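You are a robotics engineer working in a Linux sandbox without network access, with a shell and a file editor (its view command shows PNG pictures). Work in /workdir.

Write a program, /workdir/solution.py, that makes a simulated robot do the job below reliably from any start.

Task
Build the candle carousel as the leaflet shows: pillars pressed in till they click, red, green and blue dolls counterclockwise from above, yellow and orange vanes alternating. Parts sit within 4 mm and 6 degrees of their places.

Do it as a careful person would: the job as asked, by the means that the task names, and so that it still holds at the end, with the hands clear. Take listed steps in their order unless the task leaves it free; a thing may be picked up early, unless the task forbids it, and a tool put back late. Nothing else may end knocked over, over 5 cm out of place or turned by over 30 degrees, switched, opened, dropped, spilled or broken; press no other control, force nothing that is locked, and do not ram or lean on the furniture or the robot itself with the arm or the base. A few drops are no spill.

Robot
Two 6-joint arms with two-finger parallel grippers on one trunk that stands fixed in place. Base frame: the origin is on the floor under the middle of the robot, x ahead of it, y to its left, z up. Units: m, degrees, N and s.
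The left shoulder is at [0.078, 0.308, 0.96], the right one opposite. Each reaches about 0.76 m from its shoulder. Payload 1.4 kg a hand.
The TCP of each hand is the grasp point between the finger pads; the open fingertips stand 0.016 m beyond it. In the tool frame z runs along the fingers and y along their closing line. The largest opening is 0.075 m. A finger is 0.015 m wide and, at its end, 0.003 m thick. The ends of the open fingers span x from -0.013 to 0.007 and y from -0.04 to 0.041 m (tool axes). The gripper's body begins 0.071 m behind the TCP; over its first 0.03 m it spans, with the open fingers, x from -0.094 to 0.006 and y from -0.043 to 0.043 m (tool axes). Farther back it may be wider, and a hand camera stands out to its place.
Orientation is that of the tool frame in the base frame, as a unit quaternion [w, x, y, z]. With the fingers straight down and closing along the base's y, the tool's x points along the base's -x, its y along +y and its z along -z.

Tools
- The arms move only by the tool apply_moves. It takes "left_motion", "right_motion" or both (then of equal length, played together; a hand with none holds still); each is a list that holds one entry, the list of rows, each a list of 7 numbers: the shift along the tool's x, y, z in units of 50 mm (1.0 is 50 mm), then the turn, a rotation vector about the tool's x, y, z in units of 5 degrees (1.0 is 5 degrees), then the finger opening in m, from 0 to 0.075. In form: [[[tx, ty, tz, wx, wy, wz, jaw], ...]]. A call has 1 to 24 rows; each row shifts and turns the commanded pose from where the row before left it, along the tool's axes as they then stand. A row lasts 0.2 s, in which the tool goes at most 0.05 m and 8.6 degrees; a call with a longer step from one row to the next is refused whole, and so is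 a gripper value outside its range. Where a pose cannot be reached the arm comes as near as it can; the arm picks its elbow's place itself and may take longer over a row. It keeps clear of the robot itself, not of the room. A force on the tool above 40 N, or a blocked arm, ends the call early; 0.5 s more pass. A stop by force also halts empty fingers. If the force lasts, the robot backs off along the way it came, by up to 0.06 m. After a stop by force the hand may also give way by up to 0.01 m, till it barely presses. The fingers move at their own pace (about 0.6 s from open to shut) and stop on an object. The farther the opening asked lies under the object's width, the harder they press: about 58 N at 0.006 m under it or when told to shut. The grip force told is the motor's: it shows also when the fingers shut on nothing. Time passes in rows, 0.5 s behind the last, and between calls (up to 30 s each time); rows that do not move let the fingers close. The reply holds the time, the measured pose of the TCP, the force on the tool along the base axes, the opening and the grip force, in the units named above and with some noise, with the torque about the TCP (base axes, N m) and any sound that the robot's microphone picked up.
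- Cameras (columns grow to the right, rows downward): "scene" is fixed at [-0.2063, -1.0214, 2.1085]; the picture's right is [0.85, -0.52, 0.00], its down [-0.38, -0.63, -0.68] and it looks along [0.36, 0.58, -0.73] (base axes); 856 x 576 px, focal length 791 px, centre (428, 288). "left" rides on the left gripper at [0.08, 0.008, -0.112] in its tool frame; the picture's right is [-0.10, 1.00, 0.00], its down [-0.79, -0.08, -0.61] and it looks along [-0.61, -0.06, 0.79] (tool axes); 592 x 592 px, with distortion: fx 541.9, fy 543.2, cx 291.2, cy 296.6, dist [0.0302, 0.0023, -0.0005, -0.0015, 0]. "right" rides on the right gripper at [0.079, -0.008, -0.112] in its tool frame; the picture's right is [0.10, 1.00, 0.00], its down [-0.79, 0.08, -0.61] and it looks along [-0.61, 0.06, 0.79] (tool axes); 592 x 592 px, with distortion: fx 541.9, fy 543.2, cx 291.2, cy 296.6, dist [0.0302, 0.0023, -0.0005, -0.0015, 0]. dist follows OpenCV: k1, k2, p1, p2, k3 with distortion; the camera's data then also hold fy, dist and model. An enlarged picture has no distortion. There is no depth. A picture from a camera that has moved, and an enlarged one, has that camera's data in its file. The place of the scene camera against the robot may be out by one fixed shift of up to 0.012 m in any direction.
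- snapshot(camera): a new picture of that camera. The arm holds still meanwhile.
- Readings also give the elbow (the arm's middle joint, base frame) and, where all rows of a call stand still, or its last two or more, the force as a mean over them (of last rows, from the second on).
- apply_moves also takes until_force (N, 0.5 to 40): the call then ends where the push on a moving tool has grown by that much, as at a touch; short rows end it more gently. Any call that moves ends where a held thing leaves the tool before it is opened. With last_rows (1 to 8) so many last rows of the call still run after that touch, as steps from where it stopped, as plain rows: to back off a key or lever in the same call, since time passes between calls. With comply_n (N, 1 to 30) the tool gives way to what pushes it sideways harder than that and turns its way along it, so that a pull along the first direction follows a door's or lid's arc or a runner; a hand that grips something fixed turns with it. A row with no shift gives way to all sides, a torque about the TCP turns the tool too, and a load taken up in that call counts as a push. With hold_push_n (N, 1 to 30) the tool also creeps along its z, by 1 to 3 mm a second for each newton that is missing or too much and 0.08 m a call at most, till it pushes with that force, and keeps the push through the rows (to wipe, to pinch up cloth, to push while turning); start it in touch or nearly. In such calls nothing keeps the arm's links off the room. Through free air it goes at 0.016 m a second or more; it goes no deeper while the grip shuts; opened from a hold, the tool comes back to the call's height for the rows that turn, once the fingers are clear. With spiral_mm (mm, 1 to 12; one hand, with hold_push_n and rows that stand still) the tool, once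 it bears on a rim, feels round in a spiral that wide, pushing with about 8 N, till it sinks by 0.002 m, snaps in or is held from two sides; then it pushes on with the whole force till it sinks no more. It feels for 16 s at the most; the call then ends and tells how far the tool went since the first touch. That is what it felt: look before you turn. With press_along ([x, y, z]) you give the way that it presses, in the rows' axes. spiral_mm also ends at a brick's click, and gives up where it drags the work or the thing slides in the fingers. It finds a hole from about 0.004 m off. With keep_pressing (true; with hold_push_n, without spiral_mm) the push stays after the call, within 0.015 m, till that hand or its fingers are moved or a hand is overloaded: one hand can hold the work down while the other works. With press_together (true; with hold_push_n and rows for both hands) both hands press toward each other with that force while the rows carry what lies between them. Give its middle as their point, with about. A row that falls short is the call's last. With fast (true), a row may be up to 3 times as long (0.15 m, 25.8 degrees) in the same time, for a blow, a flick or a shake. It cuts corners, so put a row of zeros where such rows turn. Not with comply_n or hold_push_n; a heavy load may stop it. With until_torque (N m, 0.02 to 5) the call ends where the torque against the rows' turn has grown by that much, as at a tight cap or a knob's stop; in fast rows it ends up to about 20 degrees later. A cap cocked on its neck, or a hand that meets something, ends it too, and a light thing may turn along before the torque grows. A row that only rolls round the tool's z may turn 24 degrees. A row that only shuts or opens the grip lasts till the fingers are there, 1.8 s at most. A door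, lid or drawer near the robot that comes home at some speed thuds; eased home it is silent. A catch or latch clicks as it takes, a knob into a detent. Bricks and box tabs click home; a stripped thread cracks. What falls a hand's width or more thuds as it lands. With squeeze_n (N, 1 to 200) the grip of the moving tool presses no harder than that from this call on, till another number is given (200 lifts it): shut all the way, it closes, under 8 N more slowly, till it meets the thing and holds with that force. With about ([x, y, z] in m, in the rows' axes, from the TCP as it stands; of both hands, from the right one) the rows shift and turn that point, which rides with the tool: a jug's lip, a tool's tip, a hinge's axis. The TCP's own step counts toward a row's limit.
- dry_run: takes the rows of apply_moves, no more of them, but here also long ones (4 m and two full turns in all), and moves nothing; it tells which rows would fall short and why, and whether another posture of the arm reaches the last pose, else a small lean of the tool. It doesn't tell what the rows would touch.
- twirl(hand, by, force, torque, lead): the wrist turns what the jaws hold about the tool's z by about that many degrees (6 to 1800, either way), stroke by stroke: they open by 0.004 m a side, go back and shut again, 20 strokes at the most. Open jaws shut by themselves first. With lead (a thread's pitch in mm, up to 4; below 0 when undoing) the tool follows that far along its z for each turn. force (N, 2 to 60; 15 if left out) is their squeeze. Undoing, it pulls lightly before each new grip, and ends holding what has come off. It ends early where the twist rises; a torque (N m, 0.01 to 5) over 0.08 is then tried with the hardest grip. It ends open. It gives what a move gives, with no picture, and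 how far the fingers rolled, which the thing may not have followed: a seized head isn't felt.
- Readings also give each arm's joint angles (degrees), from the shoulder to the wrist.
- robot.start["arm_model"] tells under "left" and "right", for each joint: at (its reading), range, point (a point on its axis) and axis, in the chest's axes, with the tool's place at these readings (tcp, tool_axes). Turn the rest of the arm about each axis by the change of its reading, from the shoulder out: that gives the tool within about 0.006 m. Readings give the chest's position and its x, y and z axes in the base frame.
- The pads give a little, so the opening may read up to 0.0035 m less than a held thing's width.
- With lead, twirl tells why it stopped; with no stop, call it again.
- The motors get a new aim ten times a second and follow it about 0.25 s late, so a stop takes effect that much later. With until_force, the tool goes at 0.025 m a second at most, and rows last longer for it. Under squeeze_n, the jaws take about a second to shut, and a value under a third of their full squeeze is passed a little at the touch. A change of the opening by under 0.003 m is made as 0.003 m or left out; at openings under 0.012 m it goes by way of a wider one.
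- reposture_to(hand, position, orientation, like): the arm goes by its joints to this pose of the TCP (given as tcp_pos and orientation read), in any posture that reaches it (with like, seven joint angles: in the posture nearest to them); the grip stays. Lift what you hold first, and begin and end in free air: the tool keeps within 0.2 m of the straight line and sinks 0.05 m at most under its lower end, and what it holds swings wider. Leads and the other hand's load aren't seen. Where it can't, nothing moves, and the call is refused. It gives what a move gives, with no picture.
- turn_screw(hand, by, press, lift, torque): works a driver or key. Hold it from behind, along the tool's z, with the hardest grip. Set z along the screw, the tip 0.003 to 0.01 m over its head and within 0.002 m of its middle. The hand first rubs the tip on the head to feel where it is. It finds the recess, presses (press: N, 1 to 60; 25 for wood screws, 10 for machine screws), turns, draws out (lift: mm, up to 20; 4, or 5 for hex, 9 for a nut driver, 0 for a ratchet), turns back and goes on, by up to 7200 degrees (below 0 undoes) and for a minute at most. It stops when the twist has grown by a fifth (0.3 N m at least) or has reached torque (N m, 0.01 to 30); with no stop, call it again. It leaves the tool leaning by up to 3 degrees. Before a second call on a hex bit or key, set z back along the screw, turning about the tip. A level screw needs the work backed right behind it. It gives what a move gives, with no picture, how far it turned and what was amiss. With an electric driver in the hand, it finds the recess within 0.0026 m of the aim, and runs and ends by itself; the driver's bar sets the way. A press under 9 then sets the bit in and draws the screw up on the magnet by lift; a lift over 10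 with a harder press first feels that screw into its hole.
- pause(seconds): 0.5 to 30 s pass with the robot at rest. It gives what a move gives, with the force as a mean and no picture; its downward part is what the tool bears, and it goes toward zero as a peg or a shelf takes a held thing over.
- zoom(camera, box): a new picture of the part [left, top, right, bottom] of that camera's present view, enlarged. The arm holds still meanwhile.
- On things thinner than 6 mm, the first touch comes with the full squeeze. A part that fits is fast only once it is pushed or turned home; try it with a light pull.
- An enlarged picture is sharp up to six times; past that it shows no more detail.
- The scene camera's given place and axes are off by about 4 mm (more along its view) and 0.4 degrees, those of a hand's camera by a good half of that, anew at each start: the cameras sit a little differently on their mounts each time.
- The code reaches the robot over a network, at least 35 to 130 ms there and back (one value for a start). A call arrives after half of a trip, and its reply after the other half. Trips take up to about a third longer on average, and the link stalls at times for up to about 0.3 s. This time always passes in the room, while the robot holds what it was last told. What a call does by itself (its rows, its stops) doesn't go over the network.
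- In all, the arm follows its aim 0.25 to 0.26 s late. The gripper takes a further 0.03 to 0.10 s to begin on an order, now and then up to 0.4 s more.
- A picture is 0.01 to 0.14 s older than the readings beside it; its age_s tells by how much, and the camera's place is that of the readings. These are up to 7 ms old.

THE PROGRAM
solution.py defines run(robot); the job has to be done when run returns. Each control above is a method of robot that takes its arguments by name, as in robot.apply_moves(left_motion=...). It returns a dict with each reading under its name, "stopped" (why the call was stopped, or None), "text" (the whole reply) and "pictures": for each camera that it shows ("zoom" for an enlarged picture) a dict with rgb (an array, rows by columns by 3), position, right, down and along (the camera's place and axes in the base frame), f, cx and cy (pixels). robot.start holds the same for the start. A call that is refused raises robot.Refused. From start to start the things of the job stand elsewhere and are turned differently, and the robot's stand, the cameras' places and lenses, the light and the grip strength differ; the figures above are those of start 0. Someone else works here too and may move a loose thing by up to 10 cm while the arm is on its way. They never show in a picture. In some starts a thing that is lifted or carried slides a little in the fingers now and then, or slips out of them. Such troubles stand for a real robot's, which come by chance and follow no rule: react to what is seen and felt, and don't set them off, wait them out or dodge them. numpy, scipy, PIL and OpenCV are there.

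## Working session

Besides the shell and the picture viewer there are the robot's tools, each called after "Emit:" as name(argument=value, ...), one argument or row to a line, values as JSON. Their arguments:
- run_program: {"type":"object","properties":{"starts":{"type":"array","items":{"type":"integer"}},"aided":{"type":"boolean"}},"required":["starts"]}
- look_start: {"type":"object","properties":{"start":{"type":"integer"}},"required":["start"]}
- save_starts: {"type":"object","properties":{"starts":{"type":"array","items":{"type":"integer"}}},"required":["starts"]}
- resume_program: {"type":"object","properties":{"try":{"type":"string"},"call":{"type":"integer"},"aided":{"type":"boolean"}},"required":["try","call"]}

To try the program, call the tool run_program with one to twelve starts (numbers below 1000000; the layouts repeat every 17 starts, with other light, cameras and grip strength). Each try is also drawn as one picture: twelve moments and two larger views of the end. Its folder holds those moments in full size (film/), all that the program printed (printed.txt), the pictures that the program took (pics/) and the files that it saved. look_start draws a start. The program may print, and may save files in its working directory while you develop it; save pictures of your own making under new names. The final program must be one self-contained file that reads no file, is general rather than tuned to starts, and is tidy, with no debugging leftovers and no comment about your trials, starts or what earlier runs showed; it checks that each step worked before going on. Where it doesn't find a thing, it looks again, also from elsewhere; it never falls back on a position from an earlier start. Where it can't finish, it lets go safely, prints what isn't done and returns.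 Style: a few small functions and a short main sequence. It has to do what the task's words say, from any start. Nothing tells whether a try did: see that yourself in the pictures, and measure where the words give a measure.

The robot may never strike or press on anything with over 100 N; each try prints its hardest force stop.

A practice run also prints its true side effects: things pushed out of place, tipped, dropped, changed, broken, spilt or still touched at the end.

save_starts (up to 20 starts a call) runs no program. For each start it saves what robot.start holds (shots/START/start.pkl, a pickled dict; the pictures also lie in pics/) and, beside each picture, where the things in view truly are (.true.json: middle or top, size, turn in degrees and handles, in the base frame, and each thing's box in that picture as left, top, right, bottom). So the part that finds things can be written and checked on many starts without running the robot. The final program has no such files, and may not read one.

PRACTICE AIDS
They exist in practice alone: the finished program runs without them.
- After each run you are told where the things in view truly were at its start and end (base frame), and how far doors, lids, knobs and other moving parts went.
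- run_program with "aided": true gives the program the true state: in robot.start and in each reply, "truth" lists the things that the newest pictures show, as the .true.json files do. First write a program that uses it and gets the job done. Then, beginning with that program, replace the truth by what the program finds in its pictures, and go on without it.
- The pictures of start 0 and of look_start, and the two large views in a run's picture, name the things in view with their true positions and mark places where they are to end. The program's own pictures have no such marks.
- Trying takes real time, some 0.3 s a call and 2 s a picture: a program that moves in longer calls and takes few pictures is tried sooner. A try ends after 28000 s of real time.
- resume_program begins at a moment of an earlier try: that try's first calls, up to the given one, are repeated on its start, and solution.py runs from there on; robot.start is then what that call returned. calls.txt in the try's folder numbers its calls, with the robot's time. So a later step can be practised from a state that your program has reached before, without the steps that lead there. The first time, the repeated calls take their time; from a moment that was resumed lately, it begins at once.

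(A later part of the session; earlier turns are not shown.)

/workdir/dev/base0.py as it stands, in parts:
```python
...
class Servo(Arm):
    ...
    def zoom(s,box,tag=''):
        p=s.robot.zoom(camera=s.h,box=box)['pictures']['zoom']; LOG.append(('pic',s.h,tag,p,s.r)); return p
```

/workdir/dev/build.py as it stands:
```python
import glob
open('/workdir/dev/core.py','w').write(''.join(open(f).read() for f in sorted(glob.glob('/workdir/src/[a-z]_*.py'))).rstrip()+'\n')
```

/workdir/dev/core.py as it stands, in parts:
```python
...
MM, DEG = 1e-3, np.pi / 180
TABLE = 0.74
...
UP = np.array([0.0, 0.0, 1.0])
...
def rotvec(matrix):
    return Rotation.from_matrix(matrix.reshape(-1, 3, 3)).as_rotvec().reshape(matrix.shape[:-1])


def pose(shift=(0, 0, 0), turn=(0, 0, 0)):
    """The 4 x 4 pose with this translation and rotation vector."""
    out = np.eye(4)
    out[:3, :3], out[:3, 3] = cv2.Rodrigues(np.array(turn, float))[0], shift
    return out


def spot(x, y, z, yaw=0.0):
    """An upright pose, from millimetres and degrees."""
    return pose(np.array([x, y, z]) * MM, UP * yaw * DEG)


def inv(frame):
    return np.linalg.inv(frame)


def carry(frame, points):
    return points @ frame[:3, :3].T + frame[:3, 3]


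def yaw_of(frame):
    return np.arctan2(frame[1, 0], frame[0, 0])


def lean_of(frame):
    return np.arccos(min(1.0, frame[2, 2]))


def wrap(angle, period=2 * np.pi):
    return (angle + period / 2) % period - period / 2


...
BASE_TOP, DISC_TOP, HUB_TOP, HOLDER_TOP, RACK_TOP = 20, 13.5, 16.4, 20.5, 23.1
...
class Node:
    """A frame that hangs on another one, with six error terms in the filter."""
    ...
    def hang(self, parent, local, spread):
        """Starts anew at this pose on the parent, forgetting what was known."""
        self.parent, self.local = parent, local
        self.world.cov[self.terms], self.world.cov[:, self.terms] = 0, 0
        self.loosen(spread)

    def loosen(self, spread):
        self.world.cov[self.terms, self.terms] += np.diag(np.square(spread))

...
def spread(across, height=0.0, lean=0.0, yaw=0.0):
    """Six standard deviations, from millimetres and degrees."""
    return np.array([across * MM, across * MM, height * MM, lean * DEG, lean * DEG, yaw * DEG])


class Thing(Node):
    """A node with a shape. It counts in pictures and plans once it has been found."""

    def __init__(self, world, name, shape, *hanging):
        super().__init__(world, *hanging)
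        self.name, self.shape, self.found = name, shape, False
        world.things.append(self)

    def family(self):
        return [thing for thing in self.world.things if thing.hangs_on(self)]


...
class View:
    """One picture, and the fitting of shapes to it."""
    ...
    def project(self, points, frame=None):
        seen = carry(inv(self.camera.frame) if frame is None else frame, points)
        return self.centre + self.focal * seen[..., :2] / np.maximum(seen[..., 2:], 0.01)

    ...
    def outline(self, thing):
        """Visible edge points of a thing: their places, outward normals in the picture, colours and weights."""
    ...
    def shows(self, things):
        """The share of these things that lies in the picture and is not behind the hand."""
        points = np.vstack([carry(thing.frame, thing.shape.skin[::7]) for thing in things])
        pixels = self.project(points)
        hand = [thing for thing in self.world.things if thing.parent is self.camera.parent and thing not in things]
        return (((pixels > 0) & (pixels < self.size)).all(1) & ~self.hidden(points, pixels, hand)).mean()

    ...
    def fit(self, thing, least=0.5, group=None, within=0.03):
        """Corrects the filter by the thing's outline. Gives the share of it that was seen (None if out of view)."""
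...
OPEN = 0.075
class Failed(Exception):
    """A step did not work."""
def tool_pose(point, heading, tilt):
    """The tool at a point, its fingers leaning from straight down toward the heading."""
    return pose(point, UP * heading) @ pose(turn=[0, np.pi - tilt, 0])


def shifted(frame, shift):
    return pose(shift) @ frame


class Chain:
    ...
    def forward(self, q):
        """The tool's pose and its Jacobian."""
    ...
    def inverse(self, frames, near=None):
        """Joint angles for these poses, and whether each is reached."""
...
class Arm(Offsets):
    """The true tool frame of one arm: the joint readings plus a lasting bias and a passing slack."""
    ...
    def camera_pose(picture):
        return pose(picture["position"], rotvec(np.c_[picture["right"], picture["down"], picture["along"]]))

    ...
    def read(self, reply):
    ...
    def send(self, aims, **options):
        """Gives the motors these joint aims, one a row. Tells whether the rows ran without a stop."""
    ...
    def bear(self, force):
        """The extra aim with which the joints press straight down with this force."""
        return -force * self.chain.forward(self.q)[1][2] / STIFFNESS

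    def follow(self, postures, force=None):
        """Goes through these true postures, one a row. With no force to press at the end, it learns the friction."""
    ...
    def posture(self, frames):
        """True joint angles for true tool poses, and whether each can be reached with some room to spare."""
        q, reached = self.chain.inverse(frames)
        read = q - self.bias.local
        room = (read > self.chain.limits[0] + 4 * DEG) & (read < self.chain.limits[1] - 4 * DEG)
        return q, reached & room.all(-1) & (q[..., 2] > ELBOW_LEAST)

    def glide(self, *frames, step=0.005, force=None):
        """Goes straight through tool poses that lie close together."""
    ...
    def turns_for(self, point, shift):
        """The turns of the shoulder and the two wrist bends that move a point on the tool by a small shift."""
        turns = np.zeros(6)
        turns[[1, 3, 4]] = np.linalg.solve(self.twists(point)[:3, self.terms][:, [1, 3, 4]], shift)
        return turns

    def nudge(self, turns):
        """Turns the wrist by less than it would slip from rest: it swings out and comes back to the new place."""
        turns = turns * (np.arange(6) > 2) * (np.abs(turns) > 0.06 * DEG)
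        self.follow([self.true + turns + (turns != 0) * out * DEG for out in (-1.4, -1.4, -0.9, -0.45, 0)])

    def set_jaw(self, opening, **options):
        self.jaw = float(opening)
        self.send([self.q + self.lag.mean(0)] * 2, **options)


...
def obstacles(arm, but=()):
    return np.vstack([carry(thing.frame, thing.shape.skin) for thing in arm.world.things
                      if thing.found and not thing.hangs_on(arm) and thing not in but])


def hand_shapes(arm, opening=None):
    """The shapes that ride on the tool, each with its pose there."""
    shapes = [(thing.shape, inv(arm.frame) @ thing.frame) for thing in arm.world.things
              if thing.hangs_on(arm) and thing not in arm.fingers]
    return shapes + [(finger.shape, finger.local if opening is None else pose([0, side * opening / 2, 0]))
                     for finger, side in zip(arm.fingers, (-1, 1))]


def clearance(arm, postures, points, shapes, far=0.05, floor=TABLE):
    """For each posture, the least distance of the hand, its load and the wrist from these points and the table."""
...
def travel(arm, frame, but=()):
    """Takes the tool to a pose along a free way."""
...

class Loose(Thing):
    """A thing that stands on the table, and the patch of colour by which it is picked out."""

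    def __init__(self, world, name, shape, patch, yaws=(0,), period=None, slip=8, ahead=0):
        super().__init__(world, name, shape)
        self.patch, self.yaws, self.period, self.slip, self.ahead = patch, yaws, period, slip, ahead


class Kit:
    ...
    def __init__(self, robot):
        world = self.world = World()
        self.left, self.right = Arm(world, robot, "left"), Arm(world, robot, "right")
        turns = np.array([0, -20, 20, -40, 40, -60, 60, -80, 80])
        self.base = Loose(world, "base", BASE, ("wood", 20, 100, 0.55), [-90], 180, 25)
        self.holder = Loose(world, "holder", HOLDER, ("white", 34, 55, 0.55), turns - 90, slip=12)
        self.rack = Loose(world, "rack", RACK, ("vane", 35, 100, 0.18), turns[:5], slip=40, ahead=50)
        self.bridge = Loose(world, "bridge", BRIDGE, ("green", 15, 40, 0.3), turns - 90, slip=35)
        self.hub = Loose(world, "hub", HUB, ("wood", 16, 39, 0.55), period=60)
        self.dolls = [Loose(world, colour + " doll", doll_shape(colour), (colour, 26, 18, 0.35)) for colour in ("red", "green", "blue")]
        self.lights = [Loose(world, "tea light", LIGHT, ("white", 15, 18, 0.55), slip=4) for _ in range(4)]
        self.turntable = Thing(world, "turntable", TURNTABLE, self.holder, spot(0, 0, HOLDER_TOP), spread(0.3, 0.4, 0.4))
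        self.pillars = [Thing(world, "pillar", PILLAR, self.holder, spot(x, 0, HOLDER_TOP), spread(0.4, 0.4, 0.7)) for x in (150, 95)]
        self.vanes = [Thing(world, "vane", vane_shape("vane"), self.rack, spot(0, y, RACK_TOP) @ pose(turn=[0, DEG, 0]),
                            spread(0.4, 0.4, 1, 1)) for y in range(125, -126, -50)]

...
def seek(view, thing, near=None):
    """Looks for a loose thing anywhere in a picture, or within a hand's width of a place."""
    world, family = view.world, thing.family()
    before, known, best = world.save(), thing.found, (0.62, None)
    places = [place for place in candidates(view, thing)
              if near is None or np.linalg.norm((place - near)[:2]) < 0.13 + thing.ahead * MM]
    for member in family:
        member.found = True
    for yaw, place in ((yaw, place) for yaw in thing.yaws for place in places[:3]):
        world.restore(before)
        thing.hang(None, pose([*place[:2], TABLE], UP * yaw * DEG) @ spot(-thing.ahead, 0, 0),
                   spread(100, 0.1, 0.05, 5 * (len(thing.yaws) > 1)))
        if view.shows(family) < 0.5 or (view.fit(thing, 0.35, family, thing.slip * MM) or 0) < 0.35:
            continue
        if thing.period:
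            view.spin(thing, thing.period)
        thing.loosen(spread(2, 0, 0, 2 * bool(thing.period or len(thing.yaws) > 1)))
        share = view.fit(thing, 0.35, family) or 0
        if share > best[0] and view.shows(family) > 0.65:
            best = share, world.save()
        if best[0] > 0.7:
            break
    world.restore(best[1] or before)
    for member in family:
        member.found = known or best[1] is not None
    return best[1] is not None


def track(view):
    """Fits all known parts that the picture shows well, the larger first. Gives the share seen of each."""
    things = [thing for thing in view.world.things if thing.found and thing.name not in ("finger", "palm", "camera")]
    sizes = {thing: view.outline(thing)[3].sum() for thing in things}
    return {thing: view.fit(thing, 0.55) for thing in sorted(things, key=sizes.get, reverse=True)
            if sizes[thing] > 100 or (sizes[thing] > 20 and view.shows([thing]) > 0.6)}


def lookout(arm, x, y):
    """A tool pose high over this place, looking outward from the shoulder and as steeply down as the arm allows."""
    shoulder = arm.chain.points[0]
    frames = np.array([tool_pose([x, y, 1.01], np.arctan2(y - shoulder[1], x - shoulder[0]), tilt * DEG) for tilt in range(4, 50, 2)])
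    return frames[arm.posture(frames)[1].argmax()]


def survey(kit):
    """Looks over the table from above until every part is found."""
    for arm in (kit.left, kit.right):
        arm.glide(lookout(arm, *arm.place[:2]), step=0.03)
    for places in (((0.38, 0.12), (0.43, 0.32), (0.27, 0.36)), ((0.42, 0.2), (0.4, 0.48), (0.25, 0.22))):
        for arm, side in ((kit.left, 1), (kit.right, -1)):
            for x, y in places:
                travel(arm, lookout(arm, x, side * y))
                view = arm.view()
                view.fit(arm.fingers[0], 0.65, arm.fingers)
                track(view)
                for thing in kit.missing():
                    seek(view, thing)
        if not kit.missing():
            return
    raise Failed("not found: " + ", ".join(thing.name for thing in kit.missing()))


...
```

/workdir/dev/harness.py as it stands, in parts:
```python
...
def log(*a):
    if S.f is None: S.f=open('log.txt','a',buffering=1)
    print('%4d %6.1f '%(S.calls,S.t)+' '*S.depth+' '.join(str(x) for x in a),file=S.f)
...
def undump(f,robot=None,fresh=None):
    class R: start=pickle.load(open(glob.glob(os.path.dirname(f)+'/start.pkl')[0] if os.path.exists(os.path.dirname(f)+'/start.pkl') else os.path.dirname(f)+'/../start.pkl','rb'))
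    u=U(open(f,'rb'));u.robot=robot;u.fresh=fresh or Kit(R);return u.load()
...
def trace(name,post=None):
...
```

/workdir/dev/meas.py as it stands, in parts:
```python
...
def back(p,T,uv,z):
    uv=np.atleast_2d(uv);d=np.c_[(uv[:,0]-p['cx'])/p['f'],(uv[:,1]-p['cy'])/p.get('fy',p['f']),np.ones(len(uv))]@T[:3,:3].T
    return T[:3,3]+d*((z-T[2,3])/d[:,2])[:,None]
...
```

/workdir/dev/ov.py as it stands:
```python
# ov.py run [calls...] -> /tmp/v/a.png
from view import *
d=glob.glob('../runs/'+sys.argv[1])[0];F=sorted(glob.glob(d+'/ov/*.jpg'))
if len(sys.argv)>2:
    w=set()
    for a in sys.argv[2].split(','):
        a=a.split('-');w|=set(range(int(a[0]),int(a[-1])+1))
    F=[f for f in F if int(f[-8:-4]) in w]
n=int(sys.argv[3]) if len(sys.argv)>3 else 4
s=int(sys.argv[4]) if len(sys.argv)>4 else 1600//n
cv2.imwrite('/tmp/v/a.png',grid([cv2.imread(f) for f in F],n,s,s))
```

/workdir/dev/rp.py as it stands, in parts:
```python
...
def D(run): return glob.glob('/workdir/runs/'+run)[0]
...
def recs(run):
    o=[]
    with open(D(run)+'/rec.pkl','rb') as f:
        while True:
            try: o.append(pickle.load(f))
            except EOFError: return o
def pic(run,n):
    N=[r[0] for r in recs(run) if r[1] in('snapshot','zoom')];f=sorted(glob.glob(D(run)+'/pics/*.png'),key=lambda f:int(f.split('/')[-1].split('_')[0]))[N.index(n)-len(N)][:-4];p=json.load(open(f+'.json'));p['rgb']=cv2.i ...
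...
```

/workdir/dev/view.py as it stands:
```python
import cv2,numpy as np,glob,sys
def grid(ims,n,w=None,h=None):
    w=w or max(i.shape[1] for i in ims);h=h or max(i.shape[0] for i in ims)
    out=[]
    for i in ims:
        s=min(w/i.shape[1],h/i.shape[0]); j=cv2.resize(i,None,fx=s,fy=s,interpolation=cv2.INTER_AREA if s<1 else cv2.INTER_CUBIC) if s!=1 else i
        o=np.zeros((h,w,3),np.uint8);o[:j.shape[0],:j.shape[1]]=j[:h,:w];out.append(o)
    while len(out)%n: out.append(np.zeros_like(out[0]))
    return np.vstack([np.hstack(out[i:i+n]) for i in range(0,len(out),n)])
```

```bash
cd /workdir; cat > src/f_plan.py <<'E'
# ---------------------------------------------------------------- choosing grasps

ROUND = [spot(0, 0, 0, yaw) for yaw in range(0, 360, 12)]
TILTS = np.arange(8, 53, 4) * DEG
BACK = spot(0, 0, -35)


class Grip:
    """How a kind of part is held: the fingertips' height over its origin, its width there, how much wider the jaws
    open, how deep it goes into its seat (all in mm), the squeeze (N), and the places and headings for the hand."""

    def __init__(self, tips, width, play, depth, squeeze, sites=ROUND):
        self.tips, self.width, self.opening, self.depth = tips * MM, width * MM, (width + play) * MM, depth * MM
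        self.squeeze = squeeze
        upright = [tool_pose(UP * (tips + 6.1 * np.sin(tilt) + 6 * np.cos(tilt)) * MM, 0, tilt) @ spot(0, 0, -10) for tilt in TILTS]
        self.holds = np.array(sites)[:, None] @ np.array(upright)  # the tool's poses in the part's frame, by site and tilt


GRIPS = {"base": Grip(16, 8.2, 16, 0, 200, [spot(0, 0, 0, yaw) @ spot(0, side * 113.8, 0) for yaw in range(45, 360, 90) for side in (-1, 1)]),
         "turntable": Grip(108, 9.2, 24, 14, 40), "doll": Grip(8, 26, 14, 5, 20), "pillar": Grip(78, 17, 20, 13, 200),
         "tea light": Grip(7, 38, 14, 5, 12), "bridge": Grip(3, 26, 22, 43, 40, [spot(0, 0, 0), spot(0, 0, 0, 180)]),
         "hub": Grip(21, 17.7, 22, 15, 30), "vane": Grip(6.5, 12.9, 9, 15, 25, [spot(2, 0, 0)])}


def grip_of(part):
    return next(grip for name, grip in GRIPS.items() if part.name.endswith(name))


def ease(arm, part, frame, holds=None):
    """How good each hold is for taking or leaving a part that stands at this frame: the room round the hand in mm,
    less a toll on awkward postures. Below 0 it is of no use."""
    grip = grip_of(part)
    tools = frame @ (grip.holds if holds is None else holds)
    flat = tools.reshape(-1, 4, 4)
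    postures, reached = arm.posture(np.array([flat, shifted(flat, UP * (grip.depth + 0.008)), flat @ BACK]))
    points = obstacles(arm, [part])
    points = points[points[:, 2] > frame[2, 3] + grip.tips - 0.5 * MM]
    shapes = [shape for shape in hand_shapes(arm, grip.opening) if shape[0] is not part.shape]
    room = np.where(reached.all(0), 0.012, -1.0)
    for station in postures:
        left = room > 0
        room[left] = np.minimum(room[left], clearance(arm, station[left], points, shapes, 0.012, 0))
    _, _, elbow, _, side, roll = np.degrees(postures[0]).T
    toll = ((side - 90) / 50) ** 2 + (roll / 80) ** 2 + (np.maximum(70 - elbow, 0) / 30) ** 2 + (lean_of(flat) / DEG / 60 - 3) ** 2
    return np.where(room > 2 * MM, room / MM / (1 + toll / 3), -1).reshape(tools.shape[:-2])


def best_of(scores):
    """The index of the best score; None if all are of no use."""
    return np.unravel_index(scores.argmax(), scores.shape) if scores.max() > 0 else None


def joint_ease(taking, leaving):
    """The ease of each hold at the start, given that its tilt must also serve at the goal."""
    goal = leaving.max(0)
    return np.minimum(taking, goal) + 0.2 * np.where((taking > 0) & (goal > 0), np.maximum(taking, goal), 0)


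E
cat > src/g_hand.py <<'E'
# ---------------------------------------------------------------- handling

def look(arm, *wanted):
    """Takes a picture and fits what it shows. The wanted things may have shifted; each must be seen."""
    for thing in wanted:
        thing.loosen(thing.drift)
    view = arm.view()
    shares = track(view, wanted)
    for thing in wanted:
        for wider in (3, 8):
            if (shares.get(thing) or 0) < 0.55:
                thing.loosen(thing.drift * wider)
                shares[thing] = view.fit(thing, 0.55)
        if (shares[thing] or 0) < 0.55 and not (thing.parent is None and seek(view, thing, thing.place)):
            raise Failed("the %s is not where it should be" % thing.name)
    return view


def reach(arm, part, hold):
    """Brings the open hand round a part."""
    arm.jaw = grip_of(part).opening
    travel(arm, part.frame @ hold @ BACK)
    expected = part.place
    look(arm, part)
    if np.linalg.norm(part.place - expected) > 0.015:
        raise Failed("the %s has moved" % part.name)
    arm.glide(part.frame @ hold @ spot(0, 0, -24), part.frame @ hold @ spot(0, 0, -12))
    look(arm, part)
    arm.glide(part.frame @ hold, step=0.003)
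    for _ in range(3):
        look(arm, part)
        miss = inv(hold) @ inv(part.frame) @ arm.frame
        if np.linalg.norm(miss[:3, 3]) < 3 * MM and abs((part.frame @ hold)[2, 3] - arm.place[2]) < 1.8 * MM:
            return
        arm.glide(part.frame @ hold @ spot(0, 0, -10), part.frame @ hold, step=0.003)


def grab(arm, part):
    """Shuts the fingers on a part, which from then on rides with the tool."""
    grip, local = grip_of(part), inv(arm.frame) @ part.frame
    arm.set_jaw(0, squeeze_n=grip.squeeze)
    arm.set_jaw(0)
    if not -4 * MM < arm.gap - grip.width < 2.5 * MM:
        raise Failed("the fingers missed the " + part.name)
    return local


def pick(arm, part, hold):
    grip = grip_of(part)
    reach(arm, part, hold)
    local = grab(arm, part)
    local[1, 3] = 0
    part.hang(arm, local, spread(1, 1, 1.5, 1.5 * (grip.holds.shape[0] < 3)))
    arm.held, part.drift = part, spread(0.4, 0.4, 0.5, 0.5 * (grip.holds.shape[0] < 3))
    start = arm.frame
    arm.glide(shifted(start, UP * (grip.depth + 0.002)), step=0.003, force=0)
    arm.glide(shifted(start, UP * (grip.depth + 0.02)), force=0)
    look(arm, part)


def let_go(arm, part):
    """Opens the hand and draws it back."""
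    arm.held = None
    arm.set_jaw(grip_of(part).opening)
    arm.set_jaw(arm.jaw)


def back_off(arm):
    arm.glide(arm.frame @ spot(0, 0, -15), arm.frame @ BACK, step=0.006)


def draw_near(kit, goal):
    """Slides the base to this frame, holding it by the wall of a tea light's pocket."""
    base, holds = kit.base, GRIPS["base"].holds
    scores = np.array([np.minimum(ease(arm, base, base.frame), ease(arm, base, goal)) for arm in kit.arms])
    side, *choice = best_of(scores)
    arm = kit.arms[side]
    reach(arm, base, holds[tuple(choice)])
    local = grab(arm, base)
    arm.glide(goal @ inv(local), force=0)
    frame = arm.frame @ local
    base.hang(None, pose([*frame[:2, 3], TABLE], UP * yaw_of(frame)), spread(6, 0.1, 0.05, 4))
    let_go(arm, base)
    back_off(arm)
    look(arm, base)


def toward(seat, frame, period):
    """The seat, turned by whole periods (or freely) so that it faces most like this frame."""
    turn = yaw_of(inv(seat) @ frame)
    return seat @ pose(turn=UP * (turn - wrap(turn, period) if period else turn))


def line_up(arm, part, seat, rim):
    """Brings a held part close over its seat, so that a dip of the shoulder lands it there. Gives that dip."""
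    for _ in range(10):
        look(arm, seat.owner, part)
        goal = shifted(toward(seat.frame, part.frame, seat.period), UP * rim)
        turns = arm.turns_for(part.place - UP * rim, goal[:3, 3] - part.place)
        crooked = np.linalg.norm(rotvec((inv(goal) @ part.frame)[:3, :3]))
        log('   hover', (inv(goal) @ part.frame)[:3, 3] / MM, 'crooked %.1f' % (crooked / DEG), 'turns', np.round(turns / DEG, 2).tolist())
        if crooked > 1.6 * DEG or np.abs(turns[3:]).max() > 1.6 * DEG or not 1.5 * MM < part.place[2] - goal[2, 3] < 7 * MM:
            tool = shifted(goal, UP * 4 * MM) @ inv(part.local)
            arm.glide(shifted(tool, UP * 8 * MM), tool, step=0.003)
        elif np.abs(turns[3:]).max() * 0.2 > seat.slack:
            arm.nudge(turns)
        else:
            break
    return turns[1]


def height_over(seat, part):
    return (inv(seat.frame) @ part.frame)[2, 3]


def wriggle(arm, goal, force):
    """Presses toward a tool pose while the wrist goes round in small circles."""
    centre = arm.chain.inverse(goal, arm.true)[0] - (arm.true - arm.q) + arm.lag.mean(0) + arm.bear(force)
    centre[1] += arm.lag[1, 1] - arm.lag[:, 1].mean()
    angles = np.arange(13) * np.pi / 3
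    size = (1.6 + 1.2 * np.sin(angles / 4)) * DEG
    circle = np.outer(size * np.cos(angles), np.eye(6)[3]) + np.outer(size * np.sin(angles), np.eye(6)[4])
    arm.send([*(centre + circle), centre, centre])


def ease_in(arm, part, seat):
    """Lowers a held part into its seat. Tells whether it got there."""
    depth = grip_of(part).depth
    dip = line_up(arm, part, seat, depth)
    shoulder = np.eye(6)[1] * (dip + 0.3 * DEG)
    arm.follow([arm.true + shoulder * share for share in (0.4, 0.7, 1)], 1.5)
    log('   dipped', (inv(seat.frame) @ part.frame)[:3, 3] / MM)
    look(arm, seat.owner, part)
    log('   seen', (inv(seat.frame) @ part.frame)[:3, 3] / MM)
    for attempt in range(4):
        goal = toward(seat.frame, part.frame, seat.period) @ inv(part.local)
        if attempt == 0 and height_over(seat, part) < depth - 2 * MM:
            arm.glide(goal, step=0.003, force=3)
        else:
            wriggle(arm, goal, 3)
        log('   pushed', (inv(seat.frame) @ part.frame)[:3, 3] / MM)
        look(arm, seat.owner, part)
        log('   seen', (inv(seat.frame) @ part.frame)[:3, 3] / MM)
        if height_over(seat, part) < seat.home:
            return True
        if attempt and height_over(seat, part) > depth - 2 * MM:
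            break
    return False


def press_home(arm, part):
    arm.clicked = False
    for force in (10, 18, 26, 33):
        arm.follow([arm.true], force)
        log('   pressed', force, arm.clicked, part.place / MM)
        if arm.clicked:
            return
    raise Failed("the %s did not click" % part.name)


def place(arm, part, seat):
    """Carries a held part to its seat, puts it in, lets go and checks how it sits."""
    grip = grip_of(part)
    turns = np.array([pose(turn=UP * yaw) for yaw in np.arange(0, 2 * np.pi - 1e-6, seat.period or 6 * DEG)])
    holds = turns @ inv(part.local)
    choice = best_of(ease(arm, part, seat.frame, holds))
    if choice is None:
        raise Failed("the seat of the %s is out of reach" % part.name)
    for attempt in range(4):
        hover = shifted(seat.frame @ holds[choice], UP * (grip.depth + 0.018))
        if attempt:
            arm.glide(shifted(arm.frame, UP * (hover[2, 3] - arm.place[2])), force=0)
        else:
            travel(arm, hover)
            part.loosen(3 * part.drift)
        if ease_in(arm, part, seat):
            break
    else:
        raise Failed("the %s did not go in" % part.name)
    if seat.clicks:
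        press_home(arm, part)
    local = toward(seat.local, inv(seat.owner.frame) @ part.frame, seat.period)
    part.hang(seat.owner, local, part.drift * 2)
    let_go(arm, part)
    back_off(arm)
    look(arm, seat.owner, part)
    miss = inv(local) @ part.local
    log('   sits', miss[:3, 3] / MM, rotvec(miss[:3, :3]) / DEG)
    if np.linalg.norm(miss[:3, 3]) > 3 * MM or lean_of(miss) > 4.5 * DEG:
        raise Failed("the %s does not sit well" % part.name)


class Seat:
    """The place of a part on its owner. With no period the part may face any way; it has to be lined up to within
    the slack, and is in once it is no higher than home (both in mm)."""

    def __init__(self, owner, local, period=None, slack=0.5, home=2, clicks=False):
        self.owner, self.local, self.period = owner, local, period and period * DEG
        self.slack, self.home, self.clicks = slack * MM, home * MM, clicks

    @property
    def frame(self):
        return self.owner.frame @ self.local


def install(kit, part, seat):
    scores = np.array([joint_ease(ease(arm, part, part.frame), ease(arm, part, seat.frame)) for arm in kit.arms])
    if best_of(scores) is None:
        raise Failed("no grasp for the " + part.name)
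    side, *choice = best_of(scores)
    log('  plan', side, choice[0], TILTS[choice[1]] / DEG, scores.max())
    pick(kit.arms[side], part, grip_of(part).holds[tuple(choice)])
    place(kit.arms[side], part, seat)


E
python3 - <<'E'
p='src/a_geom.py';s=open(p).read()
s=s.replace("np.arccos(min(1.0, frame[2, 2]))","np.arccos(np.clip(frame[..., 2, 2], -1, 1))")
open(p,'w').write(s)
p='src/c_world.py';s=open(p).read()
s=s.replace('''"""A node with a shape. It counts in pictures and plans once it has been found."""''','''"""A node with a shape. It counts in pictures and plans once it has been found; its drift is how much it may
    shift from one picture to the next."""''')
s=s.replace("self.name, self.shape, self.found = name, shape, False","self.name, self.shape, self.found, self.drift = name, shape, False, spread(0.5, 0.3, 0.4, 0.5)")
open(p,'w').write(s)
p='src/e_kit.py';s=open(p).read()
s=s.replace('''        self.patch, self.yaws, self.period, self.slip, self.ahead = patch, yaws, period, slip, ahead
''','''        self.patch, self.yaws, self.period, self.slip, self.ahead = patch, yaws, period, slip, ahead
        self.drift = spread(1, 0.05, 0.02, 0.5 * bool(period or len(yaws) > 1))
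''').replace("2 * bool(thing.period or len(thing.yaws) > 1)))","0) + 4 * thing.drift * np.eye(6)[5])")
s=s.replace('''        self.left, self.right = Arm(world, robot, "left"), Arm(world, robot, "right")
''','''        self.arms = self.left, self.right = Arm(world, robot, "left"), Arm(world, robot, "right")
''').replace("for arm in (kit.left, kit.right):","for arm in kit.arms:")
s=s.replace("thing.loosen(spread(2, 0, 0, 0) + 4 * thing.drift * np.eye(6)[5])","thing.loosen(3 * thing.drift)")
a=s.index('def track');b=s.index('def lookout')
s=s[:a]+'''def track(view, wanted=()):
    """Fits the wanted things, and before them all others that the picture shows well. Gives the share seen of each."""
    things = [thing for thing in view.world.things if thing.found and thing.name not in HAND and thing not in wanted]
    sizes = {thing: view.outline(thing)[3].sum() for thing in things}
    things = [thing for thing in sorted(things, key=sizes.get, reverse=True)
              if sizes[thing] > 100 or (sizes[thing] > 20 and view.shows([thing]) > 0.6)]
    return {thing: view.fit(thing, 0.55) for thing in things + list(wanted)}


'''+s[b:]
s=s.replace('''class Loose(Thing):''','''HAND = "finger", "palm", "camera"


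class Loose(Thing):''')
open(p,'w').write(s)
E
cd dev; python3 build.py; cat > ../solution.py <<'E'
import sys
sys.path.insert(0,'/workdir/dev')
import harness,core
from core import *
from harness import log,trace
for n in 'reach grab pick place line_up wriggle let_go travel draw_near'.split(): trace(n)
def shots(kit):
    a=kit.right;r=a.robot
    for h,j in((-32,.075),(-32,.045),(-32,.012),(58,.045)):
        a.jaw=j;travel(a,tool_pose([.42,-.3,.9],h*DEG+90*DEG*(h<0)-90*DEG*(h>0),10*DEG));r.zoom(camera='scene',box=[360,150,600,400])
    a.jaw=OPEN;travel(a,lookout(a,.27,-.36))
def steps(kit):
    return [lambda:survey(kit),lambda:shots(kit),lambda:core.draw_near(kit,spot(470,kit.base.place[1]*1e3,740,-90)),
      lambda:install(kit,kit.turntable,Seat(kit.base,spot(0,0,BASE_TOP),slack=1))]
def run(robot):
    harness.run(robot,steps)
E
```

```text
(no output)
```

Emit:
run_program(
  starts=[0,5],
  aided=true,
)

```text
start 0: the program ran to its end; ended at 129 s after 76 calls; force stops 0; side effects: none; picture: runs/012_start0/film.png
truly, at the start (base frame, m): carousel base middle [0.562, 0.048, 0.75], turned -90.0 degrees; doll turntable middle [0.415, 0.415, 0.834], turned -104.0 degrees; green carousel doll middle [0.533, 0.33, 0.773], turned -68.0 degrees; carousel bridge middle [0.639, 0.271, 0.747], turned -74.0 degrees; rotor hub middle [0.571, 0.438, 0.762], turned -102.0 degrees; yellow vane middle [0.424, -0.166, 0.766], turned 6.0 degrees; orange vane middle [0.429, -0.216, 0.766], turned 6.0 degrees; yellow vane middle [0.445, -0.365, 0.766], turned 6.0 degrees; orange vane middle [0.435, -0.266, 0.766], turned 6.0 degrees; yellow vane middle [0.451, -0.415, 0.766], turned 6.0 degrees; orange vane middle [0.44, -0.315, 0.766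], turned 6.0 degrees; tea light middle [0.641, -0.133, 0.748], turned -90.0 degrees; tea light middle [0.549, -0.149, 0.748], turned -71.0 degrees; tea light middle [0.542, -0.267, 0.748], turned -124.0 degrees; tea light middle [0.548, -0.342, 0.748], turned -125.0 degrees; turned pillar middle [0.392, 0.323, 0.82], turned -104.0 degrees
truly, at the end (base frame, m): carousel base middle [0.489, 0.05, 0.75], turned -90.0 degrees; doll turntable middle [0.489, 0.05, 0.833], turned -151.0 degrees; red carousel doll middle [0.542, 0.214, 0.773], turned -90.0 degrees; green carousel doll middle [0.533, 0.33, 0.773], turned -68.0 degrees; blue carousel doll middle [0.498, 0.236, 0.773], turned -82.0 degrees; carousel bridge middle [0.639, 0.271, 0.747], turned -74.0 degrees; rotor hub middle [0.571, 0.438, 0.762], turned -102.0 degrees; yellow vane middle [0.424, -0.166, 0.766], turned 6.0 degrees; orange vane middle [0.429, -0.216, 0.766], turned 6.0 degrees; yellow vane middle [0.445, -0.365, 0.766], turned 6.0 degrees; orange vane middle [0.435, -0.266, 0.766], turned 6.0 degrees; yellow vane middle [0.451, -0.415, 0.766], turned 6.0 degrees; orange vane middle [0.44, -0.315, 0.766], turned 6.0 degrees; tea light middle [0.641, -0.133, 0.748], turned -90.0 degrees; tea light middle [0.549, -0.149, 0.748], turned -71.0 degrees; tea light middle [0.542, -0.267, 0.748], turned -124.0 degrees
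ok t=129

start 5: the program ran to its end; ended at 114 s after 70 calls; force stops 0; side effects: none; picture: runs/012_start5/film.png
truly, at the start (base frame, m): carousel base middle [0.565, 0.049, 0.75], turned -90.0 degrees; doll turntable middle [0.379, 0.343, 0.834], turned -86.0 degrees; red carousel doll middle [0.488, 0.215, 0.773], turned -108.0 degrees; green carousel doll middle [0.502, 0.317, 0.773], turned -114.0 degrees; blue carousel doll middle [0.523, 0.271, 0.773], turned -86.0 degrees; carousel bridge middle [0.587, 0.274, 0.747], turned -84.0 degrees; yellow vane middle [0.436, -0.124, 0.766], turned 6.0 degrees; orange vane middle [0.44, -0.174, 0.766], turned 6.0 degrees; yellow vane middle [0.455, -0.323, 0.766], turned 6.0 degrees; orange vane middle [0.445, -0.224, 0.766], turned 6.0 degrees; yellow vane middle [0.46, -0.373, 0.766], turned 6.0 degrees; orange vane middle [0.45, -0.273, 0.766], turned 6.0 degrees; tea light middle [0.638, -0.166, 0.748], turned -88.0 degrees; tea light middle [0.547, -0.125, 0.748], turned -116.0 degrees; tea light middle [0.598, -0.273, 0.748], turned -120.0 degrees; tea light middle [0.609, -0.358, 0.748], turned -73.0 degrees
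truly, at the end (base frame, m): carousel base middle [0.487, 0.042, 0.75], turned -90.0 degrees; doll turntable middle [0.487, 0.042, 0.833], turned -127.0 degrees; red carousel doll middle [0.488, 0.215, 0.773], turned -108.0 degrees; green carousel doll middle [0.502, 0.317, 0.773], turned -114.0 degrees; blue carousel doll middle [0.523, 0.271, 0.773], turned -86.0 degrees; carousel bridge middle [0.587, 0.274, 0.747], turned -84.0 degrees; rotor hub middle [0.675, 0.436, 0.762], turned -121.0 degrees; yellow vane middle [0.436, -0.124, 0.766], turned 6.0 degrees; orange vane middle [0.44, -0.174, 0.766], turned 6.0 degrees; yellow vane middle [0.455, -0.323, 0.766], turned 6.0 degrees; orange vane middle [0.445, -0.224, 0.766], turned 6.0 degrees; yellow vane middle [0.46, -0.373, 0.766], turned 6.0 degrees; orange vane middle [0.45, -0.273, 0.766], turned 6.0 degrees; tea light middle [0.638, -0.166, 0.748], turned -88.0 degrees; tea light middle [0.547, -0.125, 0.748], turned -116.0 degrees; tea light middle [0.598, -0.273, 0.748], turned -120.0 degrees
ok t=114
```

```bash
cd /workdir; cut -c1-150 runs/012_start0/log.txt | tail -n 70
```

```text
   2    4.2 travel left
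   4    7.6 travel left
   4    7.6    fits finger:0.81 base:0.88 base:0.88 holder:0.23 holder:0.13 holder:0.12 holder:0.08 holder:0.09 reddol:0.74 reddol:0.75 greend:0.22 bl
   6   11.7 travel left
   6   11.7    fits finger:0.81 base:0.86 bluedo:0.64 reddol:0.76 holder:0.12 holder:0.11 holder:0.11 holder:0.21 bridge:0.93 bridge:0.93 hub:0.67 hub
   8   15.2 travel right
   8   15.2    fits finger:0.78 hub:0.74 greend:0.71 bluedo:0.49 holder:0.73 holder:0.74 rack:0.17 rack:0.10 rack:0.08 rack:0.09 rack:0.08
  10   18.4 travel right
  10   18.4    fits finger:0.80 base:0.89 tealig:0.70 tealig:0.70 tealig:0.61 tealig:0.62 tealig:0.61 tealig:0.62 tealig:0.61 tealig:0.62
  12   21.6 travel right
  12   21.6    fits finger:0.78 tealig:0.74 tealig:0.80 tealig:0.80 tealig:0.69 tealig:0.73 tealig:0.74 tealig:0.74
  14   24.5   fits finger:0.82 tealig:0.76 tealig:0.79 tealig:0.77 rack:0.68 rack:0.68 rack:0.26 rack:0.65 rack:0.68 rack:0.16 rack:0.14
  15   26.7 CHECKPOINT 1 real 41 cpu 6 pics 6
  26   44.7 CHECKPOINT 2 real 66 cpu 6 pics 10
  26   44.7 draw_near
  26   44.7  reach left base
  26   44.7   travel left
  28   49.7     fits base:0.83
  30   52.7     fits base:0.83
  32   55.2     fits base:0.86
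  34   58.3     fits base:0.86
  36   61.5  grab left base
  36   61.5     fits base:0.85
  39   68.6  let_go left base
  43   73.2   fits rack:0.60 base:0.83
  44   74.7 CHECKPOINT 3 real 118 cpu 8 pics 16
  44   74.7   plan 0 10 20.0 13.869394323918092
  44   74.7 pick left turntable
  44   74.7  reach left turntable
  44   74.7   travel left
  47   83.1     fits hub:0.88 bridge:0.92 greend:0.75 turnta:0.75
  49   85.6     fits hub:0.89 bridge:0.92 greend:0.79 turnta:0.73
  51   88.0  grab left turntable
  51   88.0     fits hub:0.89 greend:0.78 bridge:0.92 turnta:0.71
  56   94.9 place left turntable
  56   94.9  travel left
  56   94.9     fits hub:0.90 bridge:0.92 greend:0.77 turnta:0.68
  58  102.6  line_up left turntable
  59  102.6      hover [ 0.9 -5.9  8.1] crooked 1.4 turns [0.0, 1.09, 0.0, -1.38, -0.4, 0.0]
  59  102.6     fits tealig:0.74 tealig:0.54 base:0.94 turnta:0.66
  61  105.1      hover [ 0.3 -3.6  0.2] crooked 0.6 turns [0.0, 0.07, 0.0, -0.53, -0.28, 0.0]
  61  105.1     fits tealig:0.75 tealig:0.52 base:0.93 turnta:0.70
  63  108.2      hover [-1.2  0.1  3. ] crooked 0.1 turns [0.0, 0.36, 0.0, -0.09, -0.19, 0.0]
  63  108.2    fits tealig:0.74 tealig:0.57 base:0.94 turnta:0.70
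  64  110.8     dipped [-2.4 -1.2 13.5]
  65  110.8     seen [-1.9 -1.2 14.1]
  65  110.8  wriggle left
  65  110.8     fits tealig:0.72 tealig:0.48 base:0.93 turnta:0.68
  66  114.8     pushed [ 6.  11.4 12.3]
  67  114.8     seen [-1.4 -0.2 16.8]
  67  114.8  wriggle left
  67  114.8     fits tealig:0.76 tealig:0.59 base:0.94 turnta:0.30 turnta:0.40 turnta:0.75
  68  118.8     pushed [ 5.5 10.9  4.2]
  69  118.8     seen [-0.1  0.4  4.4]
  69  118.8  wriggle left
  69  118.8     fits tealig:0.76 tealig:0.68 base:0.95 turnta:0.41 turnta:0.42 turnta:0.74
  70  122.8     pushed [2.6 5.4 2.8]
  71  122.8     seen [0.1 0.3 0.9]
  71  122.8  let_go left turntable
  71  122.8     fits tealig:0.75 tealig:0.58 base:0.95 turnta:0.46 turnta:0.72
  75  127.8     sits [ 0.3 -1.   1.1] [0.8 0.3 0. ]
  75  127.8   fits tealig:0.77 tealig:0.51 base:0.92 turnta:0.75
  76  129.2 CHECKPOINT 4 real 218 cpu 15 pics 28
```

```bash
cd /workdir/dev; python3 ov.py 012_start0 28,34,43,47,51,59,65,67 4 400; cp /tmp/v/a.png /tmp/v/b.png; python3 -c "
from view import *
cv2.imwrite('/tmp/v/a.png',grid([cv2.imread(f) for r in('0','5') for f in sorted(glob.glob('../runs/012_start%s/pics/*zoom.png'%r))],4,400,400))"; grep -v fits ../runs/012_start5/log.txt | tail -n 22 | cut -c1-130
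```

```text
  35   60.3  let_go left base
  40   66.3 CHECKPOINT 3 real 105 cpu 9 pics 14
  40   66.3   plan 0 8 20.0 13.789815230406242
  40   66.3 pick left turntable
  40   66.3  reach left turntable
  40   66.3   travel left
  47   79.2  grab left turntable
  52   85.9 place left turntable
  52   85.9  travel left
  54   93.5  line_up left turntable
  55   93.5      hover [ 2.2 -2.4 16.3] crooked 0.5 turns [0.0, 2.07, 0.0, -1.39, 0.38, 0.0]
  57   96.1      hover [ 1.5 -1.1  1.6] crooked 0.2 turns [0.0, 0.22, 0.0, -0.3, 0.26, 0.0]
  59   98.7      hover [ 3.3 -1.6  1.6] crooked 0.1 turns [0.0, 0.23, 0.0, -0.41, 0.6, 0.0]
  61  101.2      hover [1.1 1.5 2.1] crooked 0.6 turns [0.0, 0.24, 0.0, 0.09, 0.23, 0.0]
  62  103.8     dipped [ 1.8 -1.2 12.8]
  63  103.8     seen [ 0.8 -0.3 13. ]
  63  103.8  wriggle left
  64  107.7     pushed [-0.3  0.1  1. ]
  65  107.7     seen [-0.1 -0.4  0.8]
  65  107.7  let_go left turntable
  69  112.5     sits [ 0.2 -0.2  0.6] [ 0.3  0.1 -0. ]
  70  114.0 CHECKPOINT 4 real 193 cpu 15 pics 25
```

View /tmp/v/b.png

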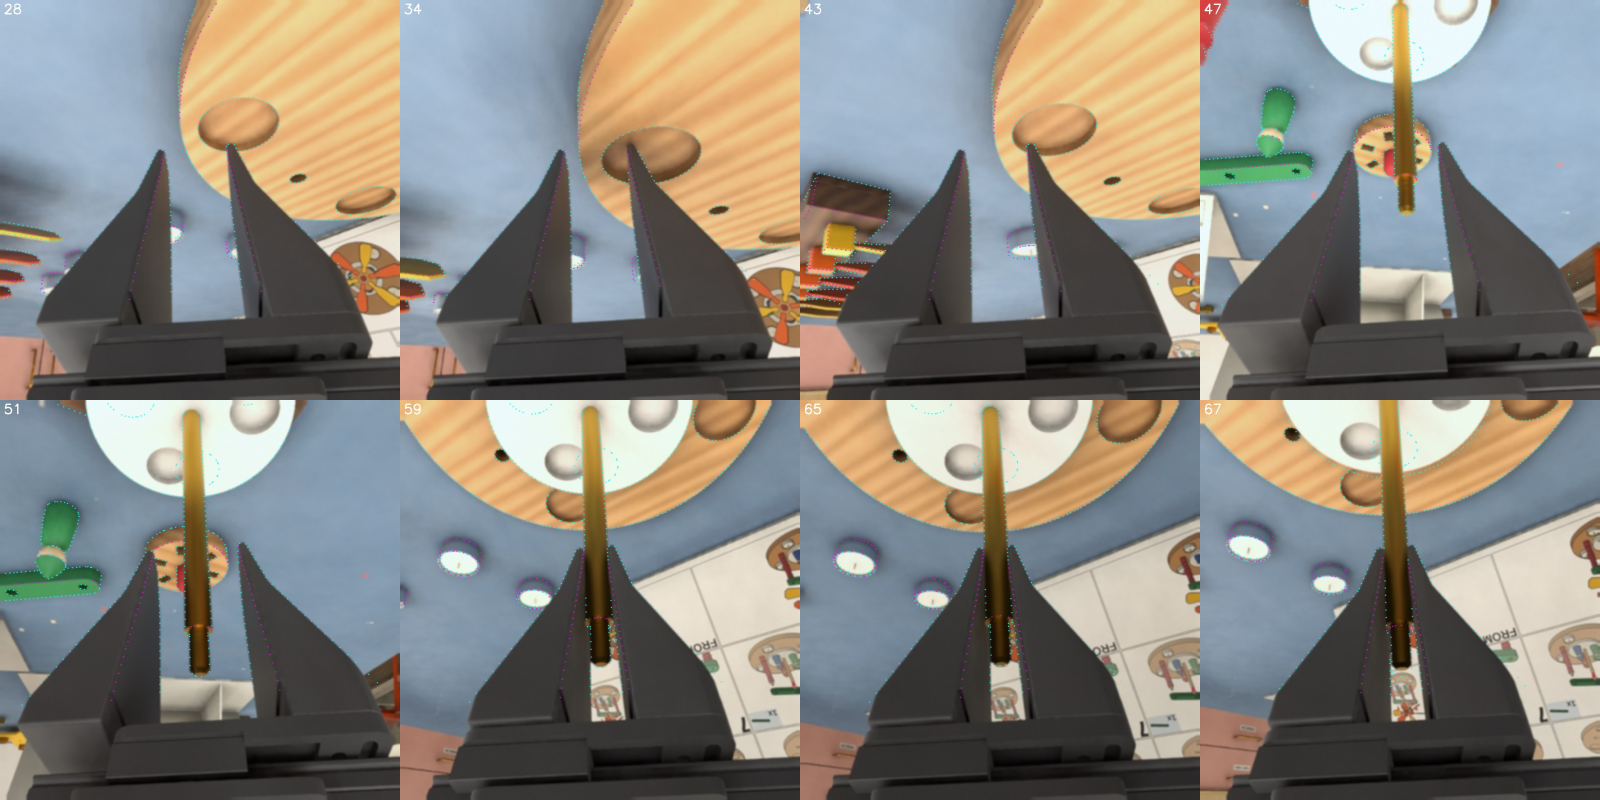

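View /tmp/v/a.png

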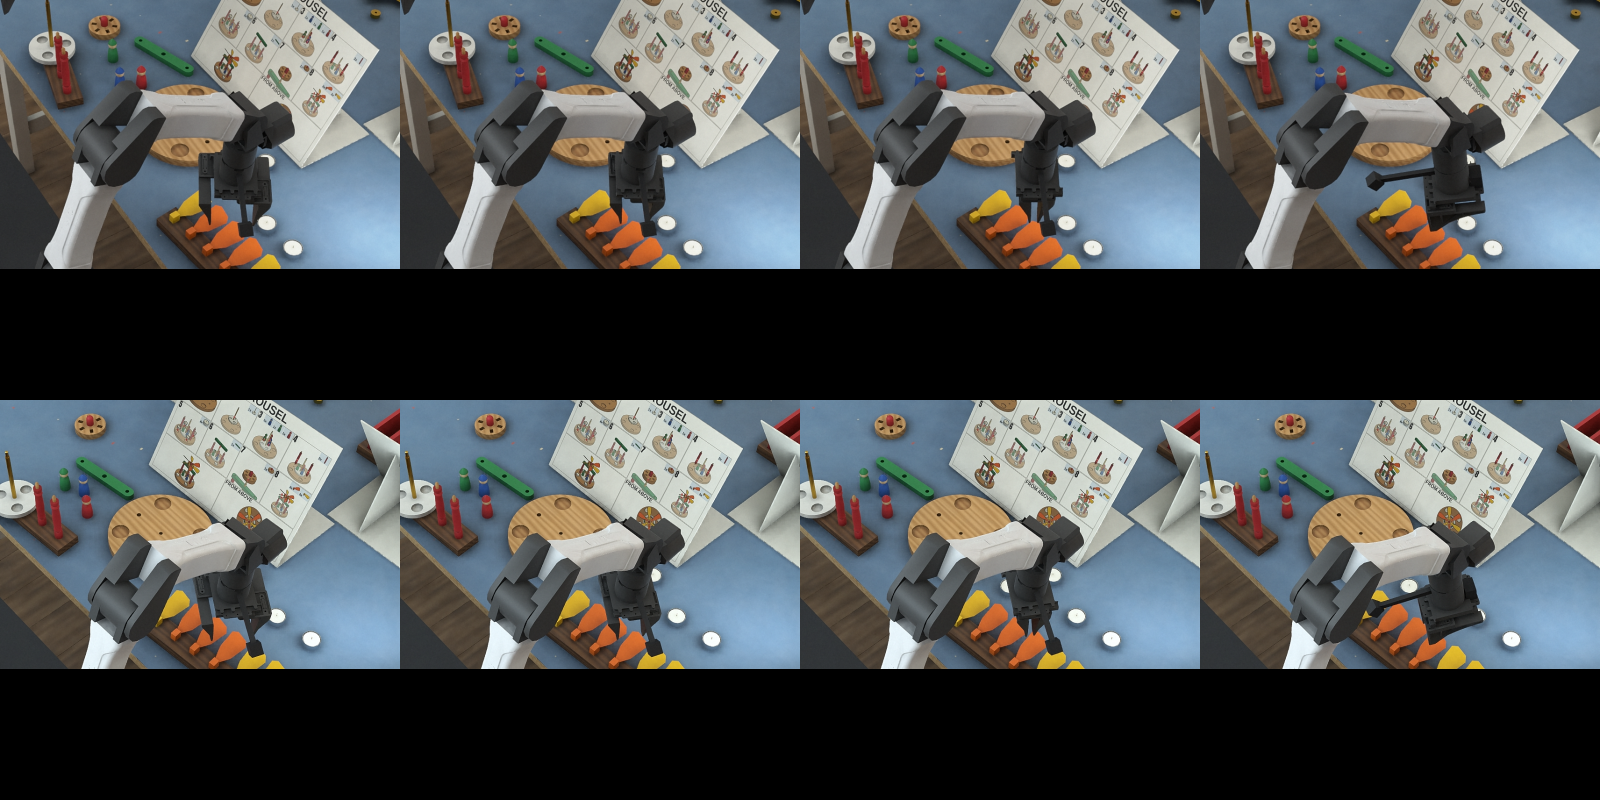

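```bash
cd /workdir/dev; cat > t6.py <<'E'
from rp import *
run='012_start0';kit=undump(D(run)+'/ck_01.pkl');a=kit.right;w=kit.world;ims=[]
cam=None
for n,name,k,r in recs(run):
    if name=='apply_moves' and 'right_motion' in k and 15<n<26: a.read(r)
    if name=='zoom':
        p,_=pic(run,n)
        if cam is None: cam=Node(w,None,Arm.camera_pose(p),spread(8,8,.4,.4));cam.gains=np.float32([1/255]*3)
        v=View(p,cam);v.fit(kit.bridge,.3);v.fit(kit.rack,.3,kit.rack.family());print(v.fit(a.fingers[0],.1,a.fingers))
        s=3;im=cv2.resize(np.uint8(255*v.rgb[...,::-1]**.6),None,fx=s,fy=s,interpolation=cv2.INTER_CUBIC)
        Wf=a.chain.forward(a.true*[1,1,1,1,1,0])[0]
        for sh,F,c in[(t.shape,t.frame,(0,255,255)) for t in a.parts]+[(WRIST,Wf,(255,0,255))]:
            for C,_ in sh.hulls: cv2.polylines(im,[cv2.convexHull(np.int32(v.project(carry(F,C))*s))],True,c,1,cv2.LINE_AA)
        u=np.int32(v.project(carry(a.frame,np.array([-.02,0,-.09])))*s);ims.append(im[u[1]-400:u[1]+400,u[0]-330:u[0]+330])
cv2.imwrite('/tmp/v/a.png',grid([ims[0],ims[2],ims[3]],3,528,640))
E
python3 t6.py
```

```text
0.43810908115865
0.6919398231186664
0.8640194287379753
0.6281140575117161
```

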